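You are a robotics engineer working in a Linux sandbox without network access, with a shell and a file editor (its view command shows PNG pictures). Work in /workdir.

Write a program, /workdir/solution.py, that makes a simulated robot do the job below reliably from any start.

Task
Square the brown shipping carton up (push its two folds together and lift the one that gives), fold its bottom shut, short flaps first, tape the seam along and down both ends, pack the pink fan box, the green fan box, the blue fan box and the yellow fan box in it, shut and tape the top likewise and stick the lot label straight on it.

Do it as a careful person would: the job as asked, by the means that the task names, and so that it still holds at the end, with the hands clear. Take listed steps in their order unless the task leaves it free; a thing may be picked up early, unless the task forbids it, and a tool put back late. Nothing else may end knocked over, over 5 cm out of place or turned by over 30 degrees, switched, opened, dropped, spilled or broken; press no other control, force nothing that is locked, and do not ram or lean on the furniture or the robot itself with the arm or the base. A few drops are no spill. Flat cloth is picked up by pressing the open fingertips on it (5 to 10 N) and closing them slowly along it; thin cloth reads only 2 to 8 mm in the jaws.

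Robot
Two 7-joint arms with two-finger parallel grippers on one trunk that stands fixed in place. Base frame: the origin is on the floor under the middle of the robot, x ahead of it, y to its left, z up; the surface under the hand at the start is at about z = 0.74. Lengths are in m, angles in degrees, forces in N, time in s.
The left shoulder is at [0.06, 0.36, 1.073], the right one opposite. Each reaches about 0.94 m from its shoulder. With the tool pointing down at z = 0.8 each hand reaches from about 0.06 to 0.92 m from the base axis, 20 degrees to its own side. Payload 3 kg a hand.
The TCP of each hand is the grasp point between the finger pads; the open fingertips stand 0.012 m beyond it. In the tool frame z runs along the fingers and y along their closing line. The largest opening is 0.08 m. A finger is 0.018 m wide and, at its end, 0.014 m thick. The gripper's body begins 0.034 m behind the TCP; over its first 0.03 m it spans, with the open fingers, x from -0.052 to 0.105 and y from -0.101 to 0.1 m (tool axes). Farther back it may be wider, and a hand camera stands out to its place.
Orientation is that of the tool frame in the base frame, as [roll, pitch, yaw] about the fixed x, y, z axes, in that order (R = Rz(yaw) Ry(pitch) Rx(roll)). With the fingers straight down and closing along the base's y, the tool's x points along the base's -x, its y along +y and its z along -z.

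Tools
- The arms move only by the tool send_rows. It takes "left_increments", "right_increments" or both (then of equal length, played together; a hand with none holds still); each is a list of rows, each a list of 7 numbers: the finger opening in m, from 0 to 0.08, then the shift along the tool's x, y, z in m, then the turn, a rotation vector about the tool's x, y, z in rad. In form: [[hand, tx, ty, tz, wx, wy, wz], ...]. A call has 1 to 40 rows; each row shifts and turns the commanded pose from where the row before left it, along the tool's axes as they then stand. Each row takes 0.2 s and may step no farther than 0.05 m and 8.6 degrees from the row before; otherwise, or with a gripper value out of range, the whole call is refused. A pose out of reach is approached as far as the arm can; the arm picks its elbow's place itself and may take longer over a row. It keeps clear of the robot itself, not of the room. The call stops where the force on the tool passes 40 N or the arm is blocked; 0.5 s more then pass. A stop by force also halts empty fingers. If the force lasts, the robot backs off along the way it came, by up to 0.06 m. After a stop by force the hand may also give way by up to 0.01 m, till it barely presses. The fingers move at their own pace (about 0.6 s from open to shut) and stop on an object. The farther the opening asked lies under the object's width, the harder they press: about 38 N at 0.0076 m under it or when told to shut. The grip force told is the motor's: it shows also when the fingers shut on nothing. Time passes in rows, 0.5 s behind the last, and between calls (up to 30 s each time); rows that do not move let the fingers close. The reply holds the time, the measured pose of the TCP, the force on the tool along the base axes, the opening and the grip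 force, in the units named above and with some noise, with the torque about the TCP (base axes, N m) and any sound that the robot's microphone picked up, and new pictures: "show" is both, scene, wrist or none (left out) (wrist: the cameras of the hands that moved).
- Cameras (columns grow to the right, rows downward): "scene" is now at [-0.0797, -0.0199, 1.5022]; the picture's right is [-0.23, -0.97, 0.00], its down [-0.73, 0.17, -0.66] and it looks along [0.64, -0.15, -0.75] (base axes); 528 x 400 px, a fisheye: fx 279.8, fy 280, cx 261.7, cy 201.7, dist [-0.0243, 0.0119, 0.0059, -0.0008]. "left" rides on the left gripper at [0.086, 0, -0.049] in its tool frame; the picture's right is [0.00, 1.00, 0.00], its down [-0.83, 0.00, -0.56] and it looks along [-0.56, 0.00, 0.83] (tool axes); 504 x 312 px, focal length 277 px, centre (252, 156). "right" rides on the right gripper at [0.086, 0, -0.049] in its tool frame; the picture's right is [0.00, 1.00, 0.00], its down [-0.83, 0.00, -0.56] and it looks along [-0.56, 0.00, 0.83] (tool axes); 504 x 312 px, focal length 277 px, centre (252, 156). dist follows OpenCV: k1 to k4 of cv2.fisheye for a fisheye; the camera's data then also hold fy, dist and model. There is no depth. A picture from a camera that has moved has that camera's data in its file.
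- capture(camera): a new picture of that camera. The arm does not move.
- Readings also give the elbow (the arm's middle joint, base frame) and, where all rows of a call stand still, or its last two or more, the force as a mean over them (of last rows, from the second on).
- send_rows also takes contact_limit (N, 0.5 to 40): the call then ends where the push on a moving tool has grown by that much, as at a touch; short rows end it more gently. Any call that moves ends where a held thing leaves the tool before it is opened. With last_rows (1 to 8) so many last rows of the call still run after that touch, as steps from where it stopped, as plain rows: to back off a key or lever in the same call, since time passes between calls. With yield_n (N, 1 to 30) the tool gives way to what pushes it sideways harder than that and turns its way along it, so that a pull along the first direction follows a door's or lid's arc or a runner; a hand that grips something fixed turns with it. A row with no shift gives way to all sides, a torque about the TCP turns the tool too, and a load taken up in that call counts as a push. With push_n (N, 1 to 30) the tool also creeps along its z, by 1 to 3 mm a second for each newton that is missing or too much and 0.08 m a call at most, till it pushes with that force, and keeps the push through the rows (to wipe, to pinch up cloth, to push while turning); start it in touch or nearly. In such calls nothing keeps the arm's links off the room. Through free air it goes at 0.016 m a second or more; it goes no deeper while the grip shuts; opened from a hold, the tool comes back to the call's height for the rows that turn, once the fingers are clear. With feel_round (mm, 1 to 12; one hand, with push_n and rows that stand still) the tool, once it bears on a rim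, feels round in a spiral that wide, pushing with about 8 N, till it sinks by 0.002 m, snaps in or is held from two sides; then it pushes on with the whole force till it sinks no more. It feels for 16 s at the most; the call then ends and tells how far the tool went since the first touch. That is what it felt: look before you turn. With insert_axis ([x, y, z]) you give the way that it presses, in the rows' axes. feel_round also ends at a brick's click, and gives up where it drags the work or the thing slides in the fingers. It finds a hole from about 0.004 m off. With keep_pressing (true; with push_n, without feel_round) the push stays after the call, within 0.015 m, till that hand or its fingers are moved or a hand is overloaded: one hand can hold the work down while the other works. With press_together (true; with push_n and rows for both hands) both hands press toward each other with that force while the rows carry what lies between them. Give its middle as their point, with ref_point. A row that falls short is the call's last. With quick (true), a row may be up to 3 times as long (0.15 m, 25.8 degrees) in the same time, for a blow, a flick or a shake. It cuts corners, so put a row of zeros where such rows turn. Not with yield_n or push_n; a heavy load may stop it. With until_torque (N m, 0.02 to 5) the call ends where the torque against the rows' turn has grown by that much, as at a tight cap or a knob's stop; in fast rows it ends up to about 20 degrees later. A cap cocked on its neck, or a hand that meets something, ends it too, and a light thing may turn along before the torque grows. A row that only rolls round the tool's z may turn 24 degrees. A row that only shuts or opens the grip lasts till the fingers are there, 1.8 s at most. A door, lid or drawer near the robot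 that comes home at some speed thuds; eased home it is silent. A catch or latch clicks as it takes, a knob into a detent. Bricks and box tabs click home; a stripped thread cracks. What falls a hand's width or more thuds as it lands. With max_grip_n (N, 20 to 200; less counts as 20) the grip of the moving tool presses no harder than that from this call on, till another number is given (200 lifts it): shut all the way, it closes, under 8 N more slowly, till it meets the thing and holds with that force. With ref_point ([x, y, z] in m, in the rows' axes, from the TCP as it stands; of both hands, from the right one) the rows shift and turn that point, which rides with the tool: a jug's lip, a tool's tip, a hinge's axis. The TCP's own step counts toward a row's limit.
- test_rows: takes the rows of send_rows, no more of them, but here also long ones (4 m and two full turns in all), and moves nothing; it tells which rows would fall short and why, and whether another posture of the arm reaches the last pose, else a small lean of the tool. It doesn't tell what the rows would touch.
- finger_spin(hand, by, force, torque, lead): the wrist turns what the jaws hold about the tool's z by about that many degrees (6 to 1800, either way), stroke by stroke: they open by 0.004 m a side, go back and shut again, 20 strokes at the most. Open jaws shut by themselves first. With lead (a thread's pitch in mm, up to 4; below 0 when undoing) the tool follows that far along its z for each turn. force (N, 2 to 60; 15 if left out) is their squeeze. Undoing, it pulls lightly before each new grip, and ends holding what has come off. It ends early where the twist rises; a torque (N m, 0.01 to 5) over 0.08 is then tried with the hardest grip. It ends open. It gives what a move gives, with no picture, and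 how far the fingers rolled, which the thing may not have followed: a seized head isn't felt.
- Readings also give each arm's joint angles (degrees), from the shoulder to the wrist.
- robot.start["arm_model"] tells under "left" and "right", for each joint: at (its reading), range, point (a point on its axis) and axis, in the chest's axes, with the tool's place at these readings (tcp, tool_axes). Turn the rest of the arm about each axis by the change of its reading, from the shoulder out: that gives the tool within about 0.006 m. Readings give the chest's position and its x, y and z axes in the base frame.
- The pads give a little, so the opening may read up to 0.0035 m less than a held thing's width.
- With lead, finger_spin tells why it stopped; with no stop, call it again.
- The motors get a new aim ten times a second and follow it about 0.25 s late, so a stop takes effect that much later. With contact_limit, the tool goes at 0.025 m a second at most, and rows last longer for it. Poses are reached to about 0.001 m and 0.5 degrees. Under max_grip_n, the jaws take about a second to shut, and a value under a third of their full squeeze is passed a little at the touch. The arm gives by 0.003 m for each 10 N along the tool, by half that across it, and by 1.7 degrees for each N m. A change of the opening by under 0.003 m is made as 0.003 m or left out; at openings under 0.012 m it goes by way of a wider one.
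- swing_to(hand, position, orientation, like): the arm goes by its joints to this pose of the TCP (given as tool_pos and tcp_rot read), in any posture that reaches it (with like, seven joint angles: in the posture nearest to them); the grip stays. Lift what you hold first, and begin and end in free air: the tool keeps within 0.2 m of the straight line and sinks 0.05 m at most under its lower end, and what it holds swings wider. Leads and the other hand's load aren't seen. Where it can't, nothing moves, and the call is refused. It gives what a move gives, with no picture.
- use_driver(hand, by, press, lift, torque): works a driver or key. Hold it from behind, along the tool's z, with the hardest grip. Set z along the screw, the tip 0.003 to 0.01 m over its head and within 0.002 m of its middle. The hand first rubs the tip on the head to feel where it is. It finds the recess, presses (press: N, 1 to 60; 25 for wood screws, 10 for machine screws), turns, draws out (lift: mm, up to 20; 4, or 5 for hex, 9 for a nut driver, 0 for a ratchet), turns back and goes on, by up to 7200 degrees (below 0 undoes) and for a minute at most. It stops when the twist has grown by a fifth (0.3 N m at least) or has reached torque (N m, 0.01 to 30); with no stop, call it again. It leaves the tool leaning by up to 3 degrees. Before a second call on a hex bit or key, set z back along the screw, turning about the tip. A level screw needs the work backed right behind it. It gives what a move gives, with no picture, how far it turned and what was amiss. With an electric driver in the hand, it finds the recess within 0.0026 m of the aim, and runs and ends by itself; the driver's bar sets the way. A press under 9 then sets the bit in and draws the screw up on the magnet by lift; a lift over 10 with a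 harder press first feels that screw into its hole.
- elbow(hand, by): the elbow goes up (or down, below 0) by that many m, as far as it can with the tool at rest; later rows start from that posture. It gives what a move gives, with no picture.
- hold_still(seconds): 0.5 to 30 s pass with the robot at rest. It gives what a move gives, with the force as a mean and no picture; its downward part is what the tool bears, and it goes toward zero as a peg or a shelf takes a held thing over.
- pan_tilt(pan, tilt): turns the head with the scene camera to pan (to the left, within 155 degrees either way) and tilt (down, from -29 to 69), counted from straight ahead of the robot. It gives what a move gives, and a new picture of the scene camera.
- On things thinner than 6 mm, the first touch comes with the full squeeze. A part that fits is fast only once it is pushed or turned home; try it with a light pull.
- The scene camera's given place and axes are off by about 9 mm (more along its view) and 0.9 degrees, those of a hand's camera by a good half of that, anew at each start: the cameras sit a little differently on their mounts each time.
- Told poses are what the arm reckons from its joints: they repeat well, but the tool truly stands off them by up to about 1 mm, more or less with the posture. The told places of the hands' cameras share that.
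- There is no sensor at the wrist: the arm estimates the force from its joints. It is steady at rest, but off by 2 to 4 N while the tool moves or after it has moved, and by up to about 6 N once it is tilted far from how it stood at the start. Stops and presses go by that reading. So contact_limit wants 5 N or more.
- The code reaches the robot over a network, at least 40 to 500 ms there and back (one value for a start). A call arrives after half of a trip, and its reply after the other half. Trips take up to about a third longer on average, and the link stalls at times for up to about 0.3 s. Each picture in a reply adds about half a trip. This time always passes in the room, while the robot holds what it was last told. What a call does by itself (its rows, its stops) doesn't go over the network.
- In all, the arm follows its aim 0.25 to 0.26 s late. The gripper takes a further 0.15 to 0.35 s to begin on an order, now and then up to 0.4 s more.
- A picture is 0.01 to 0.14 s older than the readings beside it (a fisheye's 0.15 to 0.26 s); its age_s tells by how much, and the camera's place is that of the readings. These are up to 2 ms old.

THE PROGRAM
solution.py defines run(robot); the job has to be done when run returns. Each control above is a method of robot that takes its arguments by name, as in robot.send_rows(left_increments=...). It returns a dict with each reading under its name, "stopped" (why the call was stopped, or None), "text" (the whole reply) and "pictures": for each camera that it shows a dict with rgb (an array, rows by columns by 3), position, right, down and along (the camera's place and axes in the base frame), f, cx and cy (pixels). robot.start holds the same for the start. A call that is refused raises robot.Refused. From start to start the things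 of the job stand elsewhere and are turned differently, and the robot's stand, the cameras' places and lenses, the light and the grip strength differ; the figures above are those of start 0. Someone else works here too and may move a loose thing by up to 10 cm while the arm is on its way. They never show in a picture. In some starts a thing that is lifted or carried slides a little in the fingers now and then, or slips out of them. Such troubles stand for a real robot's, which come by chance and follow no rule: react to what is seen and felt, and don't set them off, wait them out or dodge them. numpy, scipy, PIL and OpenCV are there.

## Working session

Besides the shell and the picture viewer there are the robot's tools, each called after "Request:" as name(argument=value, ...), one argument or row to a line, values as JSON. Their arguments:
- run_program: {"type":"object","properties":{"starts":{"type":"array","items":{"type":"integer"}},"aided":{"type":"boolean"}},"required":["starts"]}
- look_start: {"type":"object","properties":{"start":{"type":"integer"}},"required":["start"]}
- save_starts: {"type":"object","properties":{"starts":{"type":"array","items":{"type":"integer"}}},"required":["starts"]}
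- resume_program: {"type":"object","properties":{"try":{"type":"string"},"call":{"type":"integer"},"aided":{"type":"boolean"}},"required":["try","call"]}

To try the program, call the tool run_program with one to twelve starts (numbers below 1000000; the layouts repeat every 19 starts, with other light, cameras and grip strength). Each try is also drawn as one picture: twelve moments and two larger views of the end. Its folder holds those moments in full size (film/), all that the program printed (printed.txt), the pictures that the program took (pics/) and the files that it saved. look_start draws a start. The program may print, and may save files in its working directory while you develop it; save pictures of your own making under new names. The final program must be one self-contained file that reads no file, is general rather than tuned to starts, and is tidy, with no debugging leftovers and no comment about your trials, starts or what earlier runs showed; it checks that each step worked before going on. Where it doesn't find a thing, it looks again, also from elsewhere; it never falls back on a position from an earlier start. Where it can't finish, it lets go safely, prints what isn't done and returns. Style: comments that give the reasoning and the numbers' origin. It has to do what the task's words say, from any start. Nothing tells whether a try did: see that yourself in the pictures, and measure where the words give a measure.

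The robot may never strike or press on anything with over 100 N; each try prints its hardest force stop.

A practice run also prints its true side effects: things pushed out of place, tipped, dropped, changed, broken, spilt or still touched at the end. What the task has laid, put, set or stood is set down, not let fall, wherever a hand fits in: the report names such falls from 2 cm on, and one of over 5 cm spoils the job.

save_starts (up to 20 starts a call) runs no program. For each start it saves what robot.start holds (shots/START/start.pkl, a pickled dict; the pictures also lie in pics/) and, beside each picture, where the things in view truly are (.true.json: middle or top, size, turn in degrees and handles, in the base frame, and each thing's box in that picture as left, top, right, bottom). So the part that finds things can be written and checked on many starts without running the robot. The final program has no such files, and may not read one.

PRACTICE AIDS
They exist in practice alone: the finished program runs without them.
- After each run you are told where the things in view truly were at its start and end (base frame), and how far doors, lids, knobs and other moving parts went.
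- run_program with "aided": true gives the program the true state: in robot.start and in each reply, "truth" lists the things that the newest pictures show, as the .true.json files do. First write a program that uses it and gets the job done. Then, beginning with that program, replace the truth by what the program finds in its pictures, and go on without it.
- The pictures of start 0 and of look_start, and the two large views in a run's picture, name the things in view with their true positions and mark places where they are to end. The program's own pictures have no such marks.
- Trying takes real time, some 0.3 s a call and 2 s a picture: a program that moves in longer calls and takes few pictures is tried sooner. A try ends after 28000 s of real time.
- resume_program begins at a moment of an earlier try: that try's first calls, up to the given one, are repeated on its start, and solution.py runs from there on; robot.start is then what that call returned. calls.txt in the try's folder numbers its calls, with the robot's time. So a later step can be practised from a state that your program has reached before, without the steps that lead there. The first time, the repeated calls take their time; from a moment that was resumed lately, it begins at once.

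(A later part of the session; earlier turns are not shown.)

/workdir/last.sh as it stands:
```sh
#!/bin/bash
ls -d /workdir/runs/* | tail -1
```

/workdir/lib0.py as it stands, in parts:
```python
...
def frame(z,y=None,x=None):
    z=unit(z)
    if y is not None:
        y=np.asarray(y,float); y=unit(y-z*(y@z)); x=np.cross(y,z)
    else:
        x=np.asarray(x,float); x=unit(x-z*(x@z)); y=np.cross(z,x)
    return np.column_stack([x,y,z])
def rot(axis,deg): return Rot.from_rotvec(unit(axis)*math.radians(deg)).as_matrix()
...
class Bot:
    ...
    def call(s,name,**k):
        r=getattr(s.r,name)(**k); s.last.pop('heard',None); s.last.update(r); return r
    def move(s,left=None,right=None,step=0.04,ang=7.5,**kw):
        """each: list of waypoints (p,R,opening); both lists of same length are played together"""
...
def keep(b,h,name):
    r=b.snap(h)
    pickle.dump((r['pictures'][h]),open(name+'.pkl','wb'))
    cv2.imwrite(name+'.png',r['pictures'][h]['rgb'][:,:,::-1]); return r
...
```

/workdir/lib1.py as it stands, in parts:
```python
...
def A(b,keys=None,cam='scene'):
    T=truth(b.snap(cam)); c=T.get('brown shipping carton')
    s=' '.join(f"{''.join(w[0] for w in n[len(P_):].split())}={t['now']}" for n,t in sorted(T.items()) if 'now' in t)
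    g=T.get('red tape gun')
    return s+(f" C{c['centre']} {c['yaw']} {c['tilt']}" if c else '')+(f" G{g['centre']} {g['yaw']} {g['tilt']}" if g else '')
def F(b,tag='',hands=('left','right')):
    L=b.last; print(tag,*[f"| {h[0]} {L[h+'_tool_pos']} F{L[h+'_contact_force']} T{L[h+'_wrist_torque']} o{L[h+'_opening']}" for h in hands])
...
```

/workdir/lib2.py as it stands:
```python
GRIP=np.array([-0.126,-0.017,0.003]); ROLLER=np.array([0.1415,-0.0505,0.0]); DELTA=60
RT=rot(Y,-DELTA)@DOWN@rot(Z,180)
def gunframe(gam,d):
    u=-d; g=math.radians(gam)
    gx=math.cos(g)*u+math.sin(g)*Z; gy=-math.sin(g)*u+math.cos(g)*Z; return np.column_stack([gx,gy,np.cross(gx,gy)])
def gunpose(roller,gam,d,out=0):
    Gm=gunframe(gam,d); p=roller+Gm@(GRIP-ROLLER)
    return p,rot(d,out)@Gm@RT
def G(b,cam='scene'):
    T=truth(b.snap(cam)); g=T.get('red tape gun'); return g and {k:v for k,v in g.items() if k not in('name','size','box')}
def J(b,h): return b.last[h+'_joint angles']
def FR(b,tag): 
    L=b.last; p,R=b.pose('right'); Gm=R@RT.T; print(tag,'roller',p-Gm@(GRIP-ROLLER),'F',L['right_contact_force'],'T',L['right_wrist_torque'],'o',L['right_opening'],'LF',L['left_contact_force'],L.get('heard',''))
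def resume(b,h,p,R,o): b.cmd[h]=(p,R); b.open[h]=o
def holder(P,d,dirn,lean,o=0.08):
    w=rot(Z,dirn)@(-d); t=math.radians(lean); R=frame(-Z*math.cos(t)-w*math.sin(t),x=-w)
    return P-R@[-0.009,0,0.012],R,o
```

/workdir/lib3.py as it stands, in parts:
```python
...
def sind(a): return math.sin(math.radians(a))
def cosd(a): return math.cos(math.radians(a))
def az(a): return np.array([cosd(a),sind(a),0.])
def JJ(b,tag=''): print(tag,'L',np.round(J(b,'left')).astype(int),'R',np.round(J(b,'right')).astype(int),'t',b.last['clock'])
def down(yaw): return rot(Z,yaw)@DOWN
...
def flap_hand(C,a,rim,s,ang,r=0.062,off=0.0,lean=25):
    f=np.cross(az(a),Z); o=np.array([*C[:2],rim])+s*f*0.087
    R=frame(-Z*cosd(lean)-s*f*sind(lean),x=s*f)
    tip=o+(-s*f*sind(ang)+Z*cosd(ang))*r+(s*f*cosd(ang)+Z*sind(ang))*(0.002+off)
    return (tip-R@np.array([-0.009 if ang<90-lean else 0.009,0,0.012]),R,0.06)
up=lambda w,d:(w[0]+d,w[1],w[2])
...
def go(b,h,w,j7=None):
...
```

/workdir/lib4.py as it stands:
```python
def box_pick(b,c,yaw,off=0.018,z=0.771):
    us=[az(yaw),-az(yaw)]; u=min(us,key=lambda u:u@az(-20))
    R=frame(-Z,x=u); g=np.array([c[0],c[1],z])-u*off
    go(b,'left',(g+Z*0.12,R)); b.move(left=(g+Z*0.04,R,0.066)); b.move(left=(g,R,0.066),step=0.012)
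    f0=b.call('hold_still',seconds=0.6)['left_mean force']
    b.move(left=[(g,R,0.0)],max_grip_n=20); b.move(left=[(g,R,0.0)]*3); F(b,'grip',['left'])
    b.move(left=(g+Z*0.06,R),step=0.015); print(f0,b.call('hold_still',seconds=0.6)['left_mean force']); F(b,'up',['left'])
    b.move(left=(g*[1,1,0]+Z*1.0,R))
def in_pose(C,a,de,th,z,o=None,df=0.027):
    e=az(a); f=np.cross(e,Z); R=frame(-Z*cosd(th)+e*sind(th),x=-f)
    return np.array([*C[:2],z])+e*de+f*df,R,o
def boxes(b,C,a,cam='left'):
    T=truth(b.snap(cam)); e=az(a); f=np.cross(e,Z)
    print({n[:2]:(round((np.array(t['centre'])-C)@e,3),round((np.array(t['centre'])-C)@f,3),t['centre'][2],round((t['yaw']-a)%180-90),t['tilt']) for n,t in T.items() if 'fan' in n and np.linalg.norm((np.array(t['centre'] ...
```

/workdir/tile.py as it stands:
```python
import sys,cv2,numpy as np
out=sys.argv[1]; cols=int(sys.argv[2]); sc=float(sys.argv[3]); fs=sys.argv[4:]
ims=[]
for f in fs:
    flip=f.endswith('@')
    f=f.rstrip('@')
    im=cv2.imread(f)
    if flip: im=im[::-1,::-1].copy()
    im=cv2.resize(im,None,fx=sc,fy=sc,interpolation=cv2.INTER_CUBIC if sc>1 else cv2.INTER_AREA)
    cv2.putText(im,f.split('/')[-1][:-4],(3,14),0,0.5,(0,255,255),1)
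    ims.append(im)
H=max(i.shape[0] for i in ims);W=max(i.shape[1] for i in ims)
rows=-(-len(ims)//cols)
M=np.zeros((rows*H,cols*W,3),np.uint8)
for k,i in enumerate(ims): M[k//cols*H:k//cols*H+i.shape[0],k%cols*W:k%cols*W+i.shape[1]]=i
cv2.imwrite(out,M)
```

Request:
resume_program(
  try="042_start4",
  call=144,
  aided=true,
)

```text
start 4: the program ran to its end; ended at 536 s after 83 calls; force stops 0; side effects: none; picture: runs/045_start4/film.png
truly, at the start (base frame, m): brown shipping carton middle [0.545, -0.085, 0.742], turned -90.0 degrees; pink fan box middle [0.51, 0.115, 0.759], turned 0.0 degrees; brown shipping carton inside top [0.5, -0.085, 0.828], turned -90.0 degrees; green fan box middle [0.643, 0.307, 0.759], turned 76.0 degrees; blue fan box middle [0.512, 0.334, 0.759], turned 163.0 degrees; yellow fan box middle [0.744, 0.33, 0.759], turned -110.0 degrees; lot label middle [0.695, 0.13, 0.815], turned -90.0 degrees; brown shipping carton left wall middle [0.545, -0.05, 0.749], turned to 2.0 degrees (shut 90.0, open 0.0); brown shipping carton left bottom flap middle [0.455, -0.05, 0.749], turned to 0.0 degrees (shut 90.0, open 0.0); brown shipping carton front bottom flap middle [0.451, -0.085, 0.742], turned to 0.0 degrees (shut 90.0, open 0.0); brown shipping carton left top flap middle [0.635, -0.05, 0.749], turned to 0.0 degrees (shut 90.0, open 0.0); brown shipping carton back wall middle [0.545, -0.255, 0.752], turned to 178.0 degrees (shut 90.0, open 0.0); brown shipping carton front top flap middle [0.639, -0.085, 0.742], turned to 0.0 degrees (shut 90.0, open 0.0); brown shipping carton back bottom flap middle [0.451, -0.255, 0.752], turned to 0.0 degrees (shut 90.0, open 0.0); brown shipping carton back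 top flap middle [0.639, -0.255, 0.752], turned to 0.0 degrees (shut 90.0, open 0.0); label feeder middle [0.721, 0.13, 0.777], turned -90.0 degrees
truly, at the end (base frame, m): brown shipping carton middle [0.603, -0.234, 0.792], turned -109.0 degrees; pink fan box middle [0.506, -0.302, 0.766], turned -20.0 degrees; brown shipping carton inside top [0.521, -0.205, 0.748], turned -109.0 degrees; green fan box middle [0.568, -0.119, 0.766], turned 162.0 degrees; blue fan box middle [0.519, -0.252, 0.766], turned 159.0 degrees; yellow fan box middle [0.546, -0.179, 0.766], turned 161.0 degrees; lot label middle [0.695, 0.13, 0.815], turned -90.0 degrees; brown shipping carton front top flap middle [0.603, -0.234, 0.886], turned to 0.8 degrees (shut 90.0, open 0.0); brown shipping carton back top flap middle [0.441, -0.175, 0.886], turned to 0.8 degrees (shut 90.0, open 0.0); brown shipping carton right top flap middle [0.481, -0.32, 0.882], turned to -0.9 degrees (shut 90.0, open 0.0); brown shipping carton left top flap middle [0.562, -0.089, 0.882], turned to 0.0 degrees (shut 90.0, open 0.0); brown shipping carton back wall middle [0.44, -0.174, 0.792], turned to 89.3 degrees (shut 90.0, open 0.0); brown shipping carton right wall middle [0.482, -0.319, 0.792], turned to 90.7 degrees (shut 90.0, open 0.0); brown shipping carton left wall middle [0.562, -0.089, 0.792], turned to 90.7 degrees (shut 90.0, open 0.0); brown shipping carton front bottom flap middle [0.563, -0.22, 0.742], turned to 90.2 degrees (shut 90.0, open 0.0); brown shipping carton back bottom flap middle [0.481, -0.189, 0.742], turned to 90.2 degrees (shut 90.0, open 0.0)
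truly, parts that move: brown shipping carton left wall turns from 90 (shut) to 0 (open) degrees: 2 at the start, 2 to 90.7 on the way, 90.7 at the end; brown shipping carton left bottom flap turns from 90 (shut) to 0 (open) degrees: 0 at the start, 0 to 90 on the way, 89.9 at the end; brown shipping carton front bottom flap turns from 90 (shut) to 0 (open) degrees: 0 at the start, 0 to 90.3 on the way, 90.2 at the end; brown shipping carton left top flap turns from 90 (shut) to 0 (open) degrees: 0 at the start, 0 to 0 on the way, 0 at the end; brown shipping carton back wall turns from 90 (shut) to 0 (open) degrees: 178 at the start, 89.3 to 178 on the way, 89.3 at the end; brown shipping carton front top flap turns from 90 (shut) to 0 (open) degrees: 0 at the start, 0 to 0.8 on the way, 0.8 at the end; brown shipping carton back bottom flap turns from 90 (shut) to 0 (open) degrees: 0 at the start, 0 to 90.3 on the way, 90.2 at the end; brown shipping carton back top flap turns from 90 (shut) to 0 (open) degrees: 0 at the start, 0 to 1.2 on the way, 0.8 at the end
.float64(-0.094), np.float64(0.016), 0.766, -3, 0), 'gr': (np.float64(0.03), np.float64(0.013), 0.765, 1, 7)} [0.603, -0.234, 0.792] -109.0
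beside | l [0.5409, -0.2247, 0.7778] F[-0.2, 3.3, -0.6] T[-0.45, -0.19, 0.08] o0.0
pushed | l [0.5492, -0.1993, 0.7783] F[-2.5, -1.0, 0.9] T[-0.05, -0.2, -0.01] o0.0798
{'pi': (np.float64(-0.094), np.float64(0.016), 0.766, -3, 0), 'gr': (np.float64(0.094), np.float64(0.015), 0.766, 4, 0)} [0.603, -0.234, 0.792] -109.0
go left [  4  15   0 110   0  60 -13] [  9   4  -5 144   1  32 -14] err [-0.2  0.2  0.1] [-0.12 -0.07 -0.  ] 
grip | l [0.5251, 0.3295, 0.7709] F[-0.6, 3.3, -1.3] T[-0.58, -0.21, 0.03] o0.0442
[-0.84, 3.8, -1.23] [-0.52, 2.85, -4.25]
up | l [0.5254, 0.3297, 0.8308] F[-0.5, 2.9, -4.3] T[-0.27, -0.09, -0.13] o0.0442
go left [ 48  15   0 110   0  60  29] [41 39 10 74  5 61 27] err [0.3 0.7 0.9] [ 0.03 -0.22  0.  ] 
in | l [0.5422, -0.2282, 0.8397] F[-0.7, 1.7, -2.3] T[-0.41, -0.11, 0.13] o0.0442
low | l [0.5376, -0.2417, 0.7822] F[0.5, 1.9, -0.8] T[-0.13, 0.08, -0.09] o0.0442
 L [43 60 10 72  4 43 25] R [-18 -16   0 132   0  64 -18] t 489.7
out | l [0.5469, -0.2162, 0.83] F[-1.0, 2.7, -1.7] T[-0.28, -0.18, -0.1] o0.0582
{'pi': (np.float64(-0.096), np.float64(0.017), 0.766, -1, 0), 'gr': (np.float64(0.094), np.float64(0.015), 0.766, 4, 0), 'bl': (np.float64(-0.033), np.float64(0.013), 0.766, 0, 10)} [0.603, -0.234, 0.792] -109.0
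go left [  1  15   0 110   0  60  71] [ 2 36 -1 94  0 50 71] err [-0.2 -1.  -0.2] [0.03 0.09 0.  ] 
grip | l [0.7491, 0.3442, 0.7722] F[1.1, 2.4, 0.5] T[-0.55, 0.04, 0.13] o0.0442
[0.29, 2.29, -1.05] [-0.03, 3.18, -3.85]
up | l [0.7491, 0.3443, 0.8319] F[0.0, 3.2, -3.8] T[-0.32, -0.08, 0.26] o0.0442
go left [ 52  15   0 110   0  60  33] [ 57  48 -10  56  -4  83  32] err [-0.4  0.5 -0.1] [ 0.13  0.06 -0.  ] 
in | l [0.5522, -0.2021, 0.8408] F[-0.4, 2.1, -3.1] T[-0.41, -0.33, 0.02] o0.0442
low | l [0.5582, -0.1887, 0.7865] F[2.1, 6.1, 3.4] T[-0.62, 0.11, -0.05] o0.0442
 L [55 61 -8 64 -4 61 34] R [-18 -16   0 132   0  64 -18] t 526.0
out | l [0.5476, -0.2154, 0.8316] F[0.2, 2.9, -3.1] T[-0.37, 0.01, 0.08] o0.0582
{'pi': (np.float64(-0.096), np.float64(0.017), 0.766, -1, 0), 'gr': (np.float64(0.097), np.float64(0.016), 0.766, 1, 0), 'bl': (np.float64(-0.045), np.float64(0.013), 0.766, -2, 0), 'ye': (np.float64(0.033), np.float64(0.014), 0.766, 0, 9)} [0.603, -0.234, 0.792] -109.0
btf=0.8 bw=89.3 fbf=90.2 ftf=0.8 ltf=0.0 lw=90.7 rbf=89.9 rtf=-0.9 rw=90.7 C[0.603, -0.234, 0.792] -109.0 90
```

```bash
cd /workdir && tail -3 $(./last.sh)/calls.txt && cat >> lib4.py <<'EOF'
def short3(b,C,a,rim,P,wait):
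    e=az(a); f=np.cross(e,Z); R=frame(-Z,y=e)
    def at(s,lat,h): return (np.array([*C[:2],rim+h+0.012])+s*e*(0.122-lat+0.054)+f*0.027,R,0.08)
    def both(L,**k): return b.move(left=[at(1,*a) for a in L],right=[at(-1,*a) for a in L],**k)
    go(b,'left',at(1,-0.02,0.17)); go(b,'right',at(-1,-0.02,0.17))
    both([(-0.02,0.15),(-0.015,0.07)])
    both([(0.0,0.07),(0.025,0.063),(0.045,0.048),(0.057,0.025),(0.06,0.002)],step=0.008); F(b,'90')
    both(P,step=0.004); F(b,'deep'); print(A(b))
    b.call('hold_still',seconds=wait)
    both(P[::-1][1:]+[(0.06,0.01)],step=0.006); both([(0.06,0.06),(0.03,0.15)]); print(A(b))
def pin_pose(C,a,rim,h,df,lean):
    f=np.cross(az(a),Z); R=frame(-Z*cosd(lean)-f*sind(lean),x=-f)
    return np.array([*C[:2],rim+h])+f*df-R@[-0.009,0,0.012],R,0.08
EOF
cat > e18.py <<'EOF'
def run(robot):
    b=Bot(robot)
    C=np.array([0.521,-0.205,0]); a=71; e=az(a); f=np.cross(e,Z)
    short3(b,C,a,0.839,[(0.06,-0.028)],6)
    at=lambda s,*k:flap_hand(C,a,0.843,s,*k)
    b.move(left=(b.cmd['left'][0]+e*0.12-f*0.1+Z*0.03,None))
    N=lambda *k:pin_pose(C,a,0.839,*k)
    b.move(right=N(0.13,0.036,0)); b.move(right=N(0.001,0.036,0),step=0.01); F(b,'pin',['right']); print(A(b))
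    b.move(right=[N(0.001,0.036,k) for k in (10,20,33)],ang=3); F(b,'lean',['right']); print(A(b)); JJ(b)
    L=lambda ang,r,off=0:up(at(-1,ang,r,off,40),e*0.05)
    go(b,'left',up(L(0,0.055,0.03),Z*0.1+e*0.05)); b.move(left=L(0,0.055,0.02)); keep(b,'scene','s0')
    b.move(left=[L(k,0.055-0.02*k/85) for k in (0,10,20,30,40,50,60,70,78,85)],step=0.008); F(b,'near'); print(A(b)); keep(b,'scene','s1')
    b.move(right=[N(0.03,0.05,33),N(0.15,0.08,25)],step=0.015); print(A(b))
    b.move(right=(b.cmd['right'][0]-e*0.15+Z*0.03,None))
    w=at(1,0,0.062,0.035); go(b,'right',up(w,Z*0.13-e*0.1)); b.move(right=[up(w,Z*0.1),w])
    b.move(right=[at(1,*k) for k in [(k,) for k in range(-10,61,10)]+[(66,0.047),(75,0.047),(84,0.047)]],step=0.008); F(b,'84'); print(A(b))
    b.call('hold_still',seconds=10)
    b.move(left=up(L(85,0.035),Z*0.1-f*0.05),right=up(at(1,84,0.047),Z*0.1+f*0.03),step=0.015); print(A(b))
    b.move(right=(b.cmd['right'][0]-e*0.2+Z*0.05,None)); go(b,'right',(np.array([0.5,-0.52,1.1]),down(10)))
EOF
cat lib0.py lib1.py lib2.py lib3.py lib4.py e18.py > solution.py
```

```text
225 534.7 s send_rows
226 535.1 s capture
227 535.6 s capture
```

Request:
resume_program(
  try="045_start4",
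  call=225,
  aided=true,
)

```text
start 4: the program ran to its end; ended at 625 s after 34 calls; force stops 0; side effects: none; picture: runs/046_start4/film.png
truly, at the start (base frame, m): brown shipping carton middle [0.545, -0.085, 0.742], turned -90.0 degrees; pink fan box middle [0.51, 0.115, 0.759], turned 0.0 degrees; brown shipping carton inside top [0.5, -0.085, 0.828], turned -90.0 degrees; green fan box middle [0.643, 0.307, 0.759], turned 76.0 degrees; blue fan box middle [0.512, 0.334, 0.759], turned 163.0 degrees; yellow fan box middle [0.744, 0.33, 0.759], turned -110.0 degrees; lot label middle [0.695, 0.13, 0.815], turned -90.0 degrees; brown shipping carton left wall middle [0.545, -0.05, 0.749], turned to 2.0 degrees (shut 90.0, open 0.0); brown shipping carton left bottom flap middle [0.455, -0.05, 0.749], turned to 0.0 degrees (shut 90.0, open 0.0); brown shipping carton front bottom flap middle [0.451, -0.085, 0.742], turned to 0.0 degrees (shut 90.0, open 0.0); brown shipping carton left top flap middle [0.635, -0.05, 0.749], turned to 0.0 degrees (shut 90.0, open 0.0); brown shipping carton back wall middle [0.545, -0.255, 0.752], turned to 178.0 degrees (shut 90.0, open 0.0); brown shipping carton front top flap middle [0.639, -0.085, 0.742], turned to 0.0 degrees (shut 90.0, open 0.0); brown shipping carton back bottom flap middle [0.451, -0.255, 0.752], turned to 0.0 degrees (shut 90.0, open 0.0); brown shipping carton back top flap middle [0.639, -0.255, 0.752], turned to 0.0 degrees (shut 90.0, open 0.0); label feeder middle [0.721, 0.13, 0.777], turned -90.0 degrees
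truly, at the end (base frame, m): brown shipping carton middle [0.64, -0.251, 0.792], turned -115.0 degrees; brown shipping carton inside top [0.561, -0.215, 0.748], turned -115.0 degrees; green fan box middle [0.616, -0.135, 0.766], turned 157.0 degrees; yellow fan box middle [0.589, -0.192, 0.766], turned 155.0 degrees; lot label middle [0.695, 0.13, 0.815], turned -90.0 degrees; brown shipping carton back top flap middle [0.484, -0.178, 0.886], turned to 1.3 degrees (shut 90.0, open 0.0); brown shipping carton back wall middle [0.483, -0.177, 0.792], turned to 89.4 degrees (shut 90.0, open 0.0); brown shipping carton left top flap middle [0.594, -0.141, 0.852], turned to 72.7 degrees (shut 90.0, open 0.0); brown shipping carton right top flap middle [0.528, -0.288, 0.852], turned to 72.9 degrees (shut 90.0, open 0.0); brown shipping carton left wall middle [0.612, -0.103, 0.792], turned to 90.6 degrees (shut 90.0, open 0.0); brown shipping carton back bottom flap middle [0.522, -0.195, 0.742], turned to 90.0 degrees (shut 90.0, open 0.0); brown shipping carton front top flap middle [0.639, -0.251, 0.886], turned to 1.3 degrees (shut 90.0, open 0.0); brown shipping carton left bottom flap middle [0.594, -0.142, 0.745], turned to 89.7 degrees (shut 90.0, open 0.0); brown shipping carton right wall middle [0.51, -0.325, 0.792], turned to 90.6 degrees (shut 90.0, open 0.0); brown shipping carton right bottom flap middle [0.529, -0.286, 0.745], turned to 89.7 degrees (shut 90.0, open 0.0); brown shipping carton front bottom flap middle [0.601, -0.233, 0.742], turned to 90.0 degrees (shut 90.0, open 0.0)
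truly, parts that move: brown shipping carton left wall turns from 90 (shut) to 0 (open) degrees: 2 at the start, 2 to 90.7 on the way, 90.6 at the end; brown shipping carton left bottom flap turns from 90 (shut) to 0 (open) degrees: 0 at the start, 0 to 90 on the way, 89.7 at the end; brown shipping carton front bottom flap turns from 90 (shut) to 0 (open) degrees: 0 at the start, 0 to 90.3 on the way, 90 at the end; brown shipping carton left top flap turns from 90 (shut) to 0 (open) degrees: 0 at the start, 0 to 121.9 on the way, 72.7 at the end; brown shipping carton back wall turns from 90 (shut) to 0 (open) degrees: 178 at the start, 89.3 to 178 on the way, 89.4 at the end; brown shipping carton front top flap turns from 90 (shut) to 0 (open) degrees: 0 at the start, -12.7 to 10.3 on the way, 1.3 at the end; brown shipping carton back bottom flap turns from 90 (shut) to 0 (open) degrees: 0 at the start, 0 to 90.3 on the way, 90 at the end; brown shipping carton back top flap turns from 90 (shut) to 0 (open) degrees: 0 at the start, 0 to 4.5 on the way, 1.3 at the end
  52  11] err [-0.2  0.5  0.1] [-0.22 -0.03 -0.  ] 
90 | l [0.5845, -0.1049, 0.8544] F[-0.8, 0.3, 4.2] T[-0.49, -0.04, -0.06] o0.0801 | r [0.5094, -0.3222, 0.8546] F[1.3, 2.0, 2.8] T[0.23, 0.12, -0.05] o0.0801
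deep | l [0.5861, -0.1039, 0.8247] F[0.1, 2.0, 4.7] T[-0.33, 0.18, 0.01] o0.0801 | r [0.5095, -0.3225, 0.8239] F[-0.4, -0.4, 3.9] T[0.17, -0.07, -0.23] o0.0801
bbf=90.2 btf=0.8 bw=89.3 fbf=90.2 ftf=0.8 lbf=89.9 ltf=121.8 lw=90.7 rbf=89.9 rtf=122.1 rw=90.7 C[0.603, -0.234, 0.792] -109.0 90
btf=0.8 bw=89.3 fbf=90.1 ftf=0.8 lbf=89.8 ltf=72.7 lw=90.7 rbf=89.8 rtf=72.9 rw=90.7 C[0.603, -0.234, 0.792] -109.0 90 G[0.585, -0.515, 0.769] 10.0 0
pin | r [0.5466, -0.2139, 0.8526] F[1.3, -0.1, 2.2] T[-0.06, 0.11, 0.05] o0.0798
bbf=90.1 btf=0.8 bw=89.3 fbf=90.1 ftf=0.8 lbf=89.8 ltf=90.4 lw=90.7 rbf=89.8 rtf=90.8 rw=90.7 C[0.603, -0.234, 0.792] -109.0 90 G[0.585, -0.515, 0.769] 10.0 0
lean | r [0.5543, -0.2158, 0.8578] F[-1.0, 0.1, 5.2] T[-0.15, -0.46, -0.16] o0.0801
bbf=90.1 btf=0.8 bw=89.3 fbf=90.1 ftf=-12.6 lbf=89.8 ltf=95.0 lw=90.7 rbf=89.8 rtf=95.3 rw=90.7 C[0.61, -0.236, 0.792] -109.0 82 G[0.585, -0.515, 0.769] 10.0 0
 L [ 35   4  -4 120   0  56  12] R [-13  30  26 112   4  68  29] t 572.5
go left [ 57  15   0 110   0  60  38] [ 46   0   2 137 -70  19  92] err [0.2 0.1 0.1] [0.1  0.07 0.26] 
near | l [0.4849, -0.1408, 0.8627] F[-3.8, 6.3, -1.0] T[-0.43, 0.29, -0.47] o0.0599 | r [0.5542, -0.2161, 0.8557] F[2.0, 0.1, 0.3] T[0.02, 0.29, 0.07] o0.0798
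bbf=90.1 btf=1.2 bw=89.3 fbf=90.1 ftf=-1.5 lbf=89.8 ltf=96.9 lw=90.7 rbf=89.8 rtf=97.8 rw=90.7 C[0.64, -0.251, 0.792] -115.0 85 G[0.585, -0.515, 0.769] 10.0 0
bbf=90.0 btf=1.2 bw=89.3 fbf=90.1 ftf=-1.5 lbf=89.8 ltf=72.7 lw=90.7 rbf=89.8 rtf=72.8 rw=90.7 C[0.642, -0.252, 0.792] -114.0 85 G[0.585, -0.515, 0.769] 10.0 0
go right [  -1   15    0  110    0   60 -162] [ -18   19   19   96    2   89 -160] err [-0.1 -0.3  0. ] [-0.24 -0.13 -0.32] 
84 | l [0.4819, -0.1415, 0.8646] F[-10.7, 8.7, -0.2] T[-0.43, 0.06, -0.8] o0.0599 | r [0.5594, -0.2164, 0.876] F[0.7, -1.2, 23.4] T[-0.29, -0.82, -0.28] o0.0596
bbf=90.0 btf=3.8 bw=89.3 fbf=90.0 ftf=7.9 lbf=89.7 ltf=78.9 lw=90.7 rbf=89.7 rtf=78.0 rw=90.7 C[0.639, -0.251, 0.792] -114.0 88 G[0.585, -0.515, 0.769] 10.0 0
bbf=90.0 btf=1.3 bw=89.4 fbf=90.0 ftf=1.3 lbf=89.7 ltf=72.7 lw=90.6 rbf=89.7 rtf=72.9 rw=90.6 C[0.64, -0.251, 0.792] -115.0 90 G[0.585, -0.515, 0.769] 10.0 0
go right [-20  15   0 110   0  60 -30] [-21 -15   1 131   0  64 -30] err [0.1 0.2 0.4] [-0.2  -0.04  0.3 ]
```

```bash
cd /workdir && cat >> lib4.py <<'EOF'
def corner_hand(s,C,a,rim,lat,h,df,roll,t=20):
    e=az(a); f=np.cross(e,Z); n=-s*e; u=rot(e,roll)@Z; R=frame(n*cosd(t)-u*sind(t),x=u)
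    y=-0.054*np.sign(R[:,1]@f)
    return np.array([*C[:2],rim+h])+s*e*(0.122-lat)+f*df-R@[-0.009,y,0.012],R,0.08
EOF
cat > e19.py <<'EOF'
def run(robot):
    b=Bot(robot)
    C=np.array([0.521,-0.205,0]); a=71; e=az(a); f=np.cross(e,Z)
    H=lambda s,*k:corner_hand(s,C,a,0.841,*k)
    def both(L,**k): return b.move(left=[H(1,*q) for q in L],right=[H(-1,*q) for q in L],**k)
    b.move(left=(b.cmd['left'][0]+e*0.15+Z*0.05,None))
    for s,h in((1,'left'),(-1,'right')): go(b,h,H(s,-0.08,0.2,0.035,-35),-70)
    both([(-0.03,0.1,0.035,-35),(-0.015,0.05,0.035,-35)]); F(b,'start'); JJ(b); keep(b,'scene','s0')
    both([(0.0,0.05,0.035,-35),(0.02,0.045,0.035,-35),(0.024,0.03,0.035,-35),(0.024,0.01,0.035,-35)],step=0.005); F(b,'67'); print(A(b))
    for h in (0.002,-0.002,-0.005):
        both([(0.024,h,0.035,-35)],step=0.003); F(b,h); print(A(b))
    keep(b,'left','l1')
    both([(0.024,-0.005,-0.027,-35)],step=0.006); F(b,'36'); print(A(b))
    both([(0.024,-0.005,-0.05,-20),(0.024,-0.005,-0.058,-8)],step=0.006,ang=3); F(b,'85'); print(A(b)); JJ(b); keep(b,'scene','s1')
    b.call('hold_still',seconds=6)
    both([(0.024,0.02,-0.058,-8),(0.0,0.08,-0.055,-8),(-0.05,0.15,-0.05,-8)],step=0.01); print(A(b))
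    at=lambda s,*k:flap_hand(C,a,0.843,s,*k)
    both([(-0.08,0.22,0,-8,40)])
    go(b,'left',up(at(-1,0,0.062,0.02),Z*0.13+e*0.1)); go(b,'right',up(at(1,0,0.062,0.02),Z*0.13-e*0.1))
    def both(L,**k): return b.move(left=[at(-1,*k) for k in L],right=[at(1,*k) for k in L],**k)
    b.move(left=up(at(-1,0,0.062,0.02),Z*0.1),right=up(at(1,0,0.062,0.02),Z*0.1))
    both([(0,0.062,0.02)])
    both([(k,) for k in range(0,41,10)],step=0.008); F(b,'40'); print(A(b))
    both([(50,),(60,),(66,0.047),(75,0.047),(84,0.047)],step=0.008); F(b,'84'); print(A(b))
    b.call('hold_still',seconds=10)
    b.move(left=up(at(-1,84,0.047),Z*0.1-f*0.03),right=up(at(1,84,0.047),Z*0.1+f*0.03),step=0.015); print(A(b))
    b.move(right=(b.cmd['right'][0]-e*0.2+Z*0.05,None)); go(b,'right',(np.array([0.5,-0.52,1.1]),down(10)))
EOF
cat lib0.py lib1.py lib2.py lib3.py lib4.py e19.py > solution.py
```

```text
(no output)
```

Request:
resume_program(
  try="045_start4",
  call=225,
  aided=true,
)

```text
start 4: the program crashed; ended at 596 s after 30 calls; force stops 1, the hardest at 44 N; side effects: pk carton back top is still touched; pk carton front top is still touched; picture: runs/047_start4/film.png
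truly, at the start (base frame, m): brown shipping carton middle [0.545, -0.085, 0.742], turned -90.0 degrees; pink fan box middle [0.51, 0.115, 0.759], turned 0.0 degrees; brown shipping carton inside top [0.5, -0.085, 0.828], turned -90.0 degrees; green fan box middle [0.643, 0.307, 0.759], turned 76.0 degrees; blue fan box middle [0.512, 0.334, 0.759], turned 163.0 degrees; yellow fan box middle [0.744, 0.33, 0.759], turned -110.0 degrees; lot label middle [0.695, 0.13, 0.815], turned -90.0 degrees; brown shipping carton left wall middle [0.545, -0.05, 0.749], turned to 2.0 degrees (shut 90.0, open 0.0); brown shipping carton left bottom flap middle [0.455, -0.05, 0.749], turned to 0.0 degrees (shut 90.0, open 0.0); brown shipping carton front bottom flap middle [0.451, -0.085, 0.742], turned to 0.0 degrees (shut 90.0, open 0.0); brown shipping carton left top flap middle [0.635, -0.05, 0.749], turned to 0.0 degrees (shut 90.0, open 0.0); brown shipping carton back wall middle [0.545, -0.255, 0.752], turned to 178.0 degrees (shut 90.0, open 0.0); brown shipping carton front top flap middle [0.639, -0.085, 0.742], turned to 0.0 degrees (shut 90.0, open 0.0); brown shipping carton back bottom flap middle [0.451, -0.255, 0.752], turned to 0.0 degrees (shut 90.0, open 0.0); brown shipping carton back top flap middle [0.639, -0.255, 0.752], turned to 0.0 degrees (shut 90.0, open 0.0); label feeder middle [0.721, 0.13, 0.777], turned -90.0 degrees
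truly, at the end (base frame, m): brown shipping carton middle [0.55, -0.216, 0.792], turned -109.0 degrees; pink fan box middle [0.453, -0.285, 0.766], turned -20.0 degrees; blue fan box middle [0.465, -0.235, 0.766], turned 159.0 degrees; lot label middle [0.695, 0.13, 0.815], turned -90.0 degrees; brown shipping carton front top flap middle [0.547, -0.215, 0.886], turned to 3.0 degrees (shut 90.0, open 0.0); brown shipping carton right top flap middle [0.44, -0.268, 0.863], turned to 56.5 degrees (shut 90.0, open 0.0); brown shipping carton back top flap middle [0.388, -0.158, 0.886], turned to 2.9 degrees (shut 90.0, open 0.0); brown shipping carton left top flap middle [0.496, -0.104, 0.865], turned to 53.7 degrees (shut 90.0, open 0.0); brown shipping carton back wall middle [0.386, -0.157, 0.792], turned to 89.4 degrees (shut 90.0, open 0.0); brown shipping carton right wall middle [0.428, -0.301, 0.792], turned to 90.6 degrees (shut 90.0, open 0.0); brown shipping carton back bottom flap middle [0.427, -0.171, 0.742], turned to 90.1 degrees (shut 90.0, open 0.0); brown shipping carton right bottom flap middle [0.443, -0.261, 0.745], turned to 89.8 degrees (shut 90.0, open 0.0); red tape gun middle [0.585, -0.515, 0.769], turned 10.0 degrees; leaflet middle [0.939, -0.2, 0.873], turned -90.0 degrees; label feeder middle [0.721, 0.13, 0.777], turned -90.0 degrees
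truly, parts that move: brown shipping carton left wall turns from 90 (shut) to 0 (open) degrees: 2 at the start, 2 to 90.7 on the way, 90.7 at the end; brown shipping carton left bottom flap turns from 90 (shut) to 0 (open) degrees: 0 at the start, 0 to 89.9 on the way, 89.9 at the end; brown shipping carton front bottom flap turns from 90 (shut) to 0 (open) degrees: 0 at the start, 0 to 90.2 on the way, 90.1 at the end; brown shipping carton left top flap turns from 90 (shut) to 0 (open) degrees: 0 at the start, 0 to 92.3 on the way, 53.7 at the end; brown shipping carton back wall turns from 90 (shut) to 0 (open) degrees: 178 at the start, 89.3 to 178 on the way, 89.4 at the end; brown shipping carton front top flap turns from 90 (shut) to 0 (open) degrees: 0 at the start, 0 to 3 on the way, 3 at the end; brown shipping carton back bottom flap turns from 90 (shut) to 0 (open) degrees: 0 at the start, 0 to 90.2 on the way, 90.1 at the end; brown shipping carton back top flap turns from 90 (shut) to 0 (open) degrees: 0 at the start, 0 to 2.9 on the way, 2.9 at the end
 F[0.8, 3.0, 5.8] T[0.86, 0.36, -0.02] o0.0795
btf=0.8 fbf=90.1 ftf=0.8 lbf=89.9 ltf=86.6 lw=90.7 rbf=89.9 rtf=90.1 rw=90.7 C[0.603, -0.234, 0.792] -109.0 90
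36 | l [0.567, -0.1111, 0.8809] F[4.9, -2.5, 4.2] T[-0.25, 0.19, 0.32] o0.0792 | r [0.4988, -0.309, 0.8796] F[5.7, -0.6, 4.5] T[0.47, 0.07, -0.17] o0.079
bbf=90.1 btf=0.8 bw=89.3 ftf=0.8 ltf=90.3 rbf=89.9 rtf=93.2 rw=90.7 C[0.555, -0.218, 0.792] -109.0 90 G[0.585, -0.515, 0.769] 10.0 0
85 | l [0.5519, -0.1044, 0.8587] F[5.2, 0.2, 5.2] T[-0.23, 0.27, 0.34] o0.0792 | r [0.4831, -0.3048, 0.8573] F[5.5, -2.8, 4.8] T[0.32, 0.18, 0.2] o0.0792
bbf=90.1 btf=0.8 bw=89.3 ftf=0.8 ltf=91.8 rbf=89.8 rtf=96.1 rw=90.7 C[0.536, -0.212, 0.792] -109.0 90 G[0.585, -0.515, 0.769] 10.0 0
 L [ 28  42   3 103  88  64  30] R [-19  16   4 148  91  68   8] t 562.2
bbf=90.1 btf=0.8 bw=89.3 ftf=0.8 ltf=53.9 rbf=89.8 rtf=56.7 rw=90.7 C[0.536, -0.212, 0.792] -109.0 90 G[0.585, -0.515, 0.769] 10.0 0
go left [ 54  15   0 110   0  60  35] [ 52  -2  -2 132 -26  30  51] err [-0.3 -0.  -0.2] [-0.12 -0.07 -0.04] 
go right [  -1   15    0  110    0   60 -162] [ -20   16   22  100    3   88 -160] err [-0.3 -0.6 -0.2] [ 0.17 -0.06 -0.18] 
40 | l [0.4624, -0.1844, 0.8982] F[-0.8, 3.0, -0.6] T[-0.23, -0.12, -0.05] o0.0599 | r [0.5792, -0.2259, 0.8989] F[1.0, -1.1, -1.2] T[0.08, 0.24, -0.05] o0.0599
bbf=90.1 btf=1.8 bw=89.3 ftf=0.8 ltf=53.8 rbf=89.8 rtf=56.7 rw=90.7 C[0.536, -0.212, 0.792] -109.0 90 G[0.585, -0.515, 0.769] 10.0 0
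STOP stopped in row 7 (left hand): the force on the tool passed its limit at 44 N (the readings are from after the stop); the commanded pose is now the measured one []
Traceback (most recent call last):
  File "solution.py", line 375, in run
    both([(50,),(60,),(66,0.047),(75,0.047),(84,0.047)],step=0.008); F(b,'84'); print(A(b))
    ~~~~^^^^^^^^^^^^^^^^^^^^^^^^^^^^^^^^^^^^^^^^^^^^^^^^^^^^^^^^^^^
  File "solution.py", line 371, in both
    def both(L,**k): return b.move(left=[at(-1,*k) for k in L],right=[at(1,*k) for k in L],**k)
                            ~~~~~~^^^^^^^^^^^^^^^^^^^^^^^^^^^^^^^^^^^^^^^^^^^^^^^^^^^^^^^^^^^^^
  File "solution.py", line 58, in move
    if not getattr(s,'lax',False): raise RuntimeError('stop')
                                   ^^^^^^^^^^^^^^^^^^^^^^^^^^
RuntimeError: stop
```

```bash
cd /workdir && D=$(./last.sh); head -12 $D/printed.txt | cut -c1-220; python tile.py v/a.png 3 1.15 $D/s0.png $D/l1.png $D/s1.png
```

```text
go left [ 18  30   0 120  90  80 -70] [21 26 -2 97 83 71 24] err [0.4 0.3 0.1] [0.21 0.12 0.02] 
go right [-33  30   0 120  90  80 -70] [-28 -10  -3 143  77  79  12] err [-0.4  0.1 -0.1] [ 0.11  0.14 -0.15] 
start | l [0.6365, -0.0922, 0.932] F[0.3, 1.3, -3.4] T[-0.67, 0.16, 0.27] o0.0801 | r [0.5419, -0.3659, 0.9322] F[-0.9, -2.4, -0.8] T[0.4, 0.1, 0.14] o0.0801
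 L [25 40  1 95 91 65 10] R [-23  10   2 144  91  71  -9] t 544.4
67 | l [0.6228, -0.1318, 0.8981] F[0.9, -0.6, 9.0] T[-0.22, 0.57, 0.23] o0.0792 | r [0.5555, -0.3274, 0.8954] F[0.9, 1.6, 9.8] T[0.54, 0.5, -0.25] o0.0792
btf=0.8 fbf=90.2 ftf=0.8 lbf=89.9 ltf=59.4 lw=90.7 rbf=89.9 rtf=59.3 rw=90.7 C[0.603, -0.234, 0.792] -109.0 90
0.002 | l [0.6221, -0.1325, 0.891] F[0.4, -0.7, 10.8] T[-0.24, 0.57, 0.3] o0.0795 | r [0.556, -0.3261, 0.8886] F[1.0, 2.9, 8.7] T[0.65, 0.46, -0.13] o0.0795
btf=0.8 fbf=90.2 ftf=0.8 lbf=89.9 ltf=70.7 lw=90.7 rbf=89.9 rtf=72.6 rw=90.7 C[0.603, -0.234, 0.792] -109.0 90
-0.002 | l [0.622, -0.1329, 0.886] F[0.1, -3.1, 9.7] T[-0.24, 0.5, 0.33] o0.0795 | r [0.5561, -0.3258, 0.8835] F[2.6, 3.8, 7.1] T[0.79, 0.43, -0.05] o0.0795
btf=0.8 fbf=90.2 ftf=0.8 lbf=89.9 ltf=80.2 lw=90.7 rbf=89.9 rtf=83.6 rw=90.7 C[0.603, -0.234, 0.792] -109.0 90
-0.005 | l [0.6219, -0.1334, 0.8823] F[-1.1, -4.1, 8.8] T[-0.25, 0.49, 0.31] o0.0795 | r [0.5561, -0.3254, 0.8805] F[0.8, 3.0, 5.8] T[0.86, 0.36, -0.02] o0.0795
btf=0.8 fbf=90.1 ftf=0.8 lbf=89.9 ltf=86.6 lw=90.7 rbf=89.9 rtf=90.1 rw=90.7 C[0.603, -0.234, 0.792] -109.0 90
```

View /workdir/v/a.png

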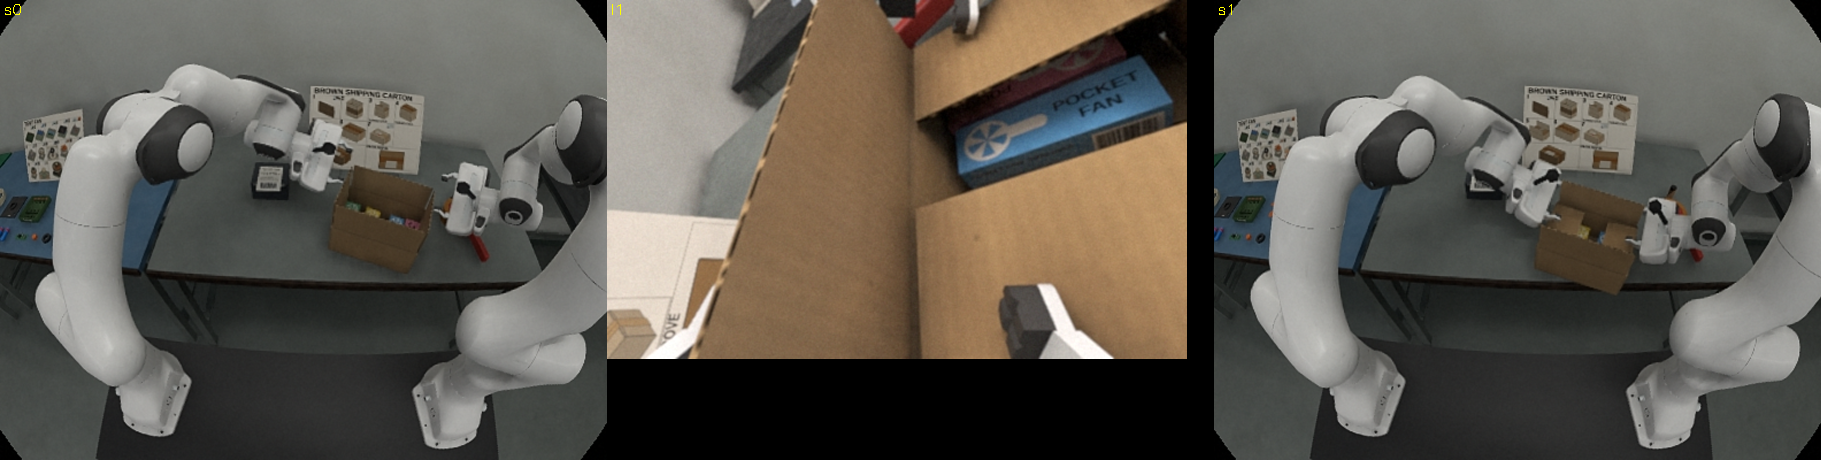

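```bash
cd /workdir && cat >> lib4.py <<'EOF'
def corner_hand(s,C,a,rim,lat,h,df,roll,o=0.08,outer=False,t=20):
    e=az(a); f=np.cross(e,Z); n=-s*e; u=rot(e,roll)@Z; R=frame(n*cosd(t)-u*sind(t),x=u)
    y=(o/2 if outer else -o/2-0.014)*np.sign(R[:,1]@f)
    return np.array([*C[:2],rim+h])+s*e*(0.122-lat)+f*df-R@[-0.009,y,0.012],R,o
EOF
python - <<'EOF'
s=open('/workdir/e19.py').read()
i=s.index("    keep(b,'left','l1')"); j=s.index("    at=lambda s,*k:flap_hand")
s=s[:i]+'''    both([(0.024,-0.007,0.035,-35,o) for o in np.arange(0.08,0.047,-0.004)]); F(b,'48'); print(A(b))
    both([(0.024,-0.007,0.035,-35,o) for o in np.arange(0.044,0.019,-0.004)]); F(b,'20'); print(A(b)); keep(b,'left','l1')
    f0,h0=0.035+0.034*cosd(35),-0.007+0.034*sind(35); print(f0,h0)
    both([(0.024,h0,f0,-35+30*t,0.02+0.052*t,True) for t in np.linspace(0,1,14)[1:]]); F(b,'open'); print(A(b)); keep(b,'left','l2')
    both([(0.024,0.002,0.05,-5,0.072,True)],step=0.003); F(b,'85'); print(A(b)); JJ(b); keep(b,'scene','s1')
    b.call('hold_still',seconds=6)
    both([(0.024,0.03,0.06,-5,0.072,True),(0.0,0.08,0.06,-5,0.072,True),(-0.05,0.15,0.05,-5,0.072,True)],step=0.01); print(A(b))
'''+s[j:]
s=s.replace("for h in (0.002,-0.002,-0.005):","for h in (-0.007,):")
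open('/workdir/e19.py','w').write(s)
EOF
cat lib0.py lib1.py lib2.py lib3.py lib4.py e19.py > solution.py
```

```text
(no output)
```

Request:
resume_program(
  try="045_start4",
  call=225,
  aided=true,
)

```text
start 4: the program crashed; ended at 580 s after 24 calls; force stops 0; side effects: none; picture: runs/048_start4/film.png
truly, at the start (base frame, m): brown shipping carton middle [0.545, -0.085, 0.742], turned -90.0 degrees; pink fan box middle [0.51, 0.115, 0.759], turned 0.0 degrees; brown shipping carton inside top [0.5, -0.085, 0.828], turned -90.0 degrees; green fan box middle [0.643, 0.307, 0.759], turned 76.0 degrees; blue fan box middle [0.512, 0.334, 0.759], turned 163.0 degrees; yellow fan box middle [0.744, 0.33, 0.759], turned -110.0 degrees; lot label middle [0.695, 0.13, 0.815], turned -90.0 degrees; brown shipping carton left wall middle [0.545, -0.05, 0.749], turned to 2.0 degrees (shut 90.0, open 0.0); brown shipping carton left bottom flap middle [0.455, -0.05, 0.749], turned to 0.0 degrees (shut 90.0, open 0.0); brown shipping carton front bottom flap middle [0.451, -0.085, 0.742], turned to 0.0 degrees (shut 90.0, open 0.0); brown shipping carton left top flap middle [0.635, -0.05, 0.749], turned to 0.0 degrees (shut 90.0, open 0.0); brown shipping carton back wall middle [0.545, -0.255, 0.752], turned to 178.0 degrees (shut 90.0, open 0.0); brown shipping carton front top flap middle [0.639, -0.085, 0.742], turned to 0.0 degrees (shut 90.0, open 0.0); brown shipping carton back bottom flap middle [0.451, -0.255, 0.752], turned to 0.0 degrees (shut 90.0, open 0.0); brown shipping carton back top flap middle [0.639, -0.255, 0.752], turned to 0.0 degrees (shut 90.0, open 0.0); label feeder middle [0.721, 0.13, 0.777], turned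 -90.0 degrees
truly, at the end (base frame, m): brown shipping carton middle [0.574, -0.224, 0.792], turned -109.0 degrees; pink fan box middle [0.478, -0.292, 0.766], turned -20.0 degrees; green fan box middle [0.541, -0.11, 0.766], turned 162.0 degrees; blue fan box middle [0.492, -0.243, 0.766], turned 159.0 degrees; yellow fan box middle [0.519, -0.169, 0.766], turned 161.0 degrees; lot label middle [0.695, 0.13, 0.815], turned -90.0 degrees; brown shipping carton left top flap middle [0.518, -0.119, 0.846], turned to 81.4 degrees (shut 90.0, open 0.0); brown shipping carton right top flap middle [0.467, -0.268, 0.843], turned to 85.3 degrees (shut 90.0, open 0.0); brown shipping carton front top flap middle [0.558, -0.218, 0.883], turned to 21.9 degrees (shut 90.0, open 0.0); brown shipping carton left wall middle [0.532, -0.079, 0.792], turned to 90.7 degrees (shut 90.0, open 0.0); brown shipping carton right wall middle [0.452, -0.309, 0.792], turned to 90.7 degrees (shut 90.0, open 0.0); brown shipping carton back top flap middle [0.411, -0.164, 0.886], turned to 0.8 degrees (shut 90.0, open 0.0); brown shipping carton left bottom flap middle [0.518, -0.119, 0.746], turned to 89.8 degrees (shut 90.0, open 0.0); brown shipping carton right bottom flap middle [0.467, -0.268, 0.746], turned to 89.8 degrees (shut 90.0, open 0.0); red tape gun middle [0.585, -0.515, 0.769], turned 10.0 degrees; brown shipping carton back wall middle [0.41, -0.164, 0.792], turned to 89.3 degrees (shut 90.0, open 0.0)
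truly, parts that move: brown shipping carton left wall turns from 90 (shut) to 0 (open) degrees: 2 at the start, 2 to 90.7 on the way, 90.7 at the end; brown shipping carton left bottom flap turns from 90 (shut) to 0 (open) degrees: 0 at the start, 0 to 89.9 on the way, 89.8 at the end; brown shipping carton front bottom flap turns from 90 (shut) to 0 (open) degrees: 0 at the start, 0 to 90.2 on the way, 90.1 at the end; brown shipping carton left top flap turns from 90 (shut) to 0 (open) degrees: 0 at the start, 0 to 90.9 on the way, 81.4 at the end; brown shipping carton back wall turns from 90 (shut) to 0 (open) degrees: 178 at the start, 89.3 to 178 on the way, 89.3 at the end; brown shipping carton front top flap turns from 90 (shut) to 0 (open) degrees: 0 at the start, 0 to 49.5 on the way, 21.9 at the end; brown shipping carton back bottom flap turns from 90 (shut) to 0 (open) degrees: 0 at the start, 0 to 90.2 on the way, 90.1 at the end; brown shipping carton back top flap turns from 90 (shut) to 0 (open) degrees: 0 at the start, 0 to 0.8 on the way, 0.8 at the end
tf=90.9 lw=90.7 rbf=89.9 rtf=93.0 rw=90.7 C[0.603, -0.234, 0.792] -109.0 90
48 | l [0.6132, -0.1279, 0.8727] F[8.9, -4.9, 9.9] T[-0.22, 0.16, 0.18] o0.0479 | r [0.5466, -0.3237, 0.8698] F[9.0, 0.6, 7.5] T[0.52, 0.15, -0.07] o0.0473
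btf=0.8 fbf=90.1 ftf=14.2 lbf=89.9 ltf=89.1 lw=90.7 rbf=89.9 rtf=94.1 rw=90.7 C[0.603, -0.234, 0.792] -109.0 90
20 | l [0.6029, -0.1239, 0.8651] F[9.5, -2.8, 8.1] T[-0.5, 0.2, 0.12] o0.0216 | r [0.5368, -0.3211, 0.8638] F[12.1, -1.1, 13.4] T[0.33, 0.01, -0.03] o0.0199
btf=0.8 fbf=90.1 ftf=49.4 lbf=89.9 ltf=89.4 lw=90.7 rbf=89.9 rtf=90.7 rw=90.7 C[0.602, -0.233, 0.792] -109.0 90
0.06285116950582573 0.012501598835935566
open | l [0.5793, -0.114, 0.8623] F[1.9, 3.4, -2.6] T[-0.44, 0.17, 0.19] o0.072 | r [0.5108, -0.3145, 0.8623] F[0.2, -1.0, -1.6] T[0.29, 0.1, 0.17] o0.0717
bbf=90.1 btf=0.8 bw=89.3 ftf=22.2 ltf=81.6 rbf=89.9 rtf=85.4 rw=90.7 C[0.577, -0.225, 0.792] -110.0 90 G[0.585, -0.515, 0.769] 10.0 0
85 | l [0.5727, -0.111, 0.8598] F[12.8, -2.9, 11.3] T[-0.45, -0.06, 0.24] o0.0725 | r [0.5033, -0.3121, 0.8576] F[10.0, -3.8, 14.0] T[0.37, 0.07, 0.18] o0.0728
bbf=90.1 btf=0.8 bw=89.3 ftf=33.5 ltf=86.0 rbf=89.8 rtf=89.7 rw=90.7 C[0.577, -0.225, 0.792] -109.0 90 G[0.585, -0.515, 0.769] 10.0 0
 L [28 44  2 97 87 66 35] R [-20  18   4 145  89  68  12] t 565.9
bbf=90.1 btf=0.8 bw=89.3 ftf=21.9 ltf=81.4 rbf=89.8 rtf=85.3 rw=90.7 C[0.574, -0.224, 0.792] -109.0 90 G[0.585, -0.515, 0.769] 10.0 0
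Traceback (most recent call last):
  File "solution.py", line 375, in run
    both([(-0.08,0.22,0,-8,40)])
    ~~~~^^^^^^^^^^^^^^^^^^^^^^^^
  File "solution.py", line 360, in both
    def both(L,**k): return b.move(left=[H(1,*q) for q in L],right=[H(-1,*q) for q in L],**k)
                            ~~~~~~^^^^^^^^^^^^^^^^^^^^^^^^^^^^^^^^^^^^^^^^^^^^^^^^^^^^^^^^^^^
  File "solution.py", line 54, in move
    r=s.call('send_rows',**{h+'_increments':rows[h][a:a+40] for h in W},**kw)
  File "solution.py", line 29, in call
    r=getattr(s.r,name)(**k); s.last.pop('heard',None); s.last.update(r); return r
Refused: 40.0 is not a number from 0 to 0.08
```

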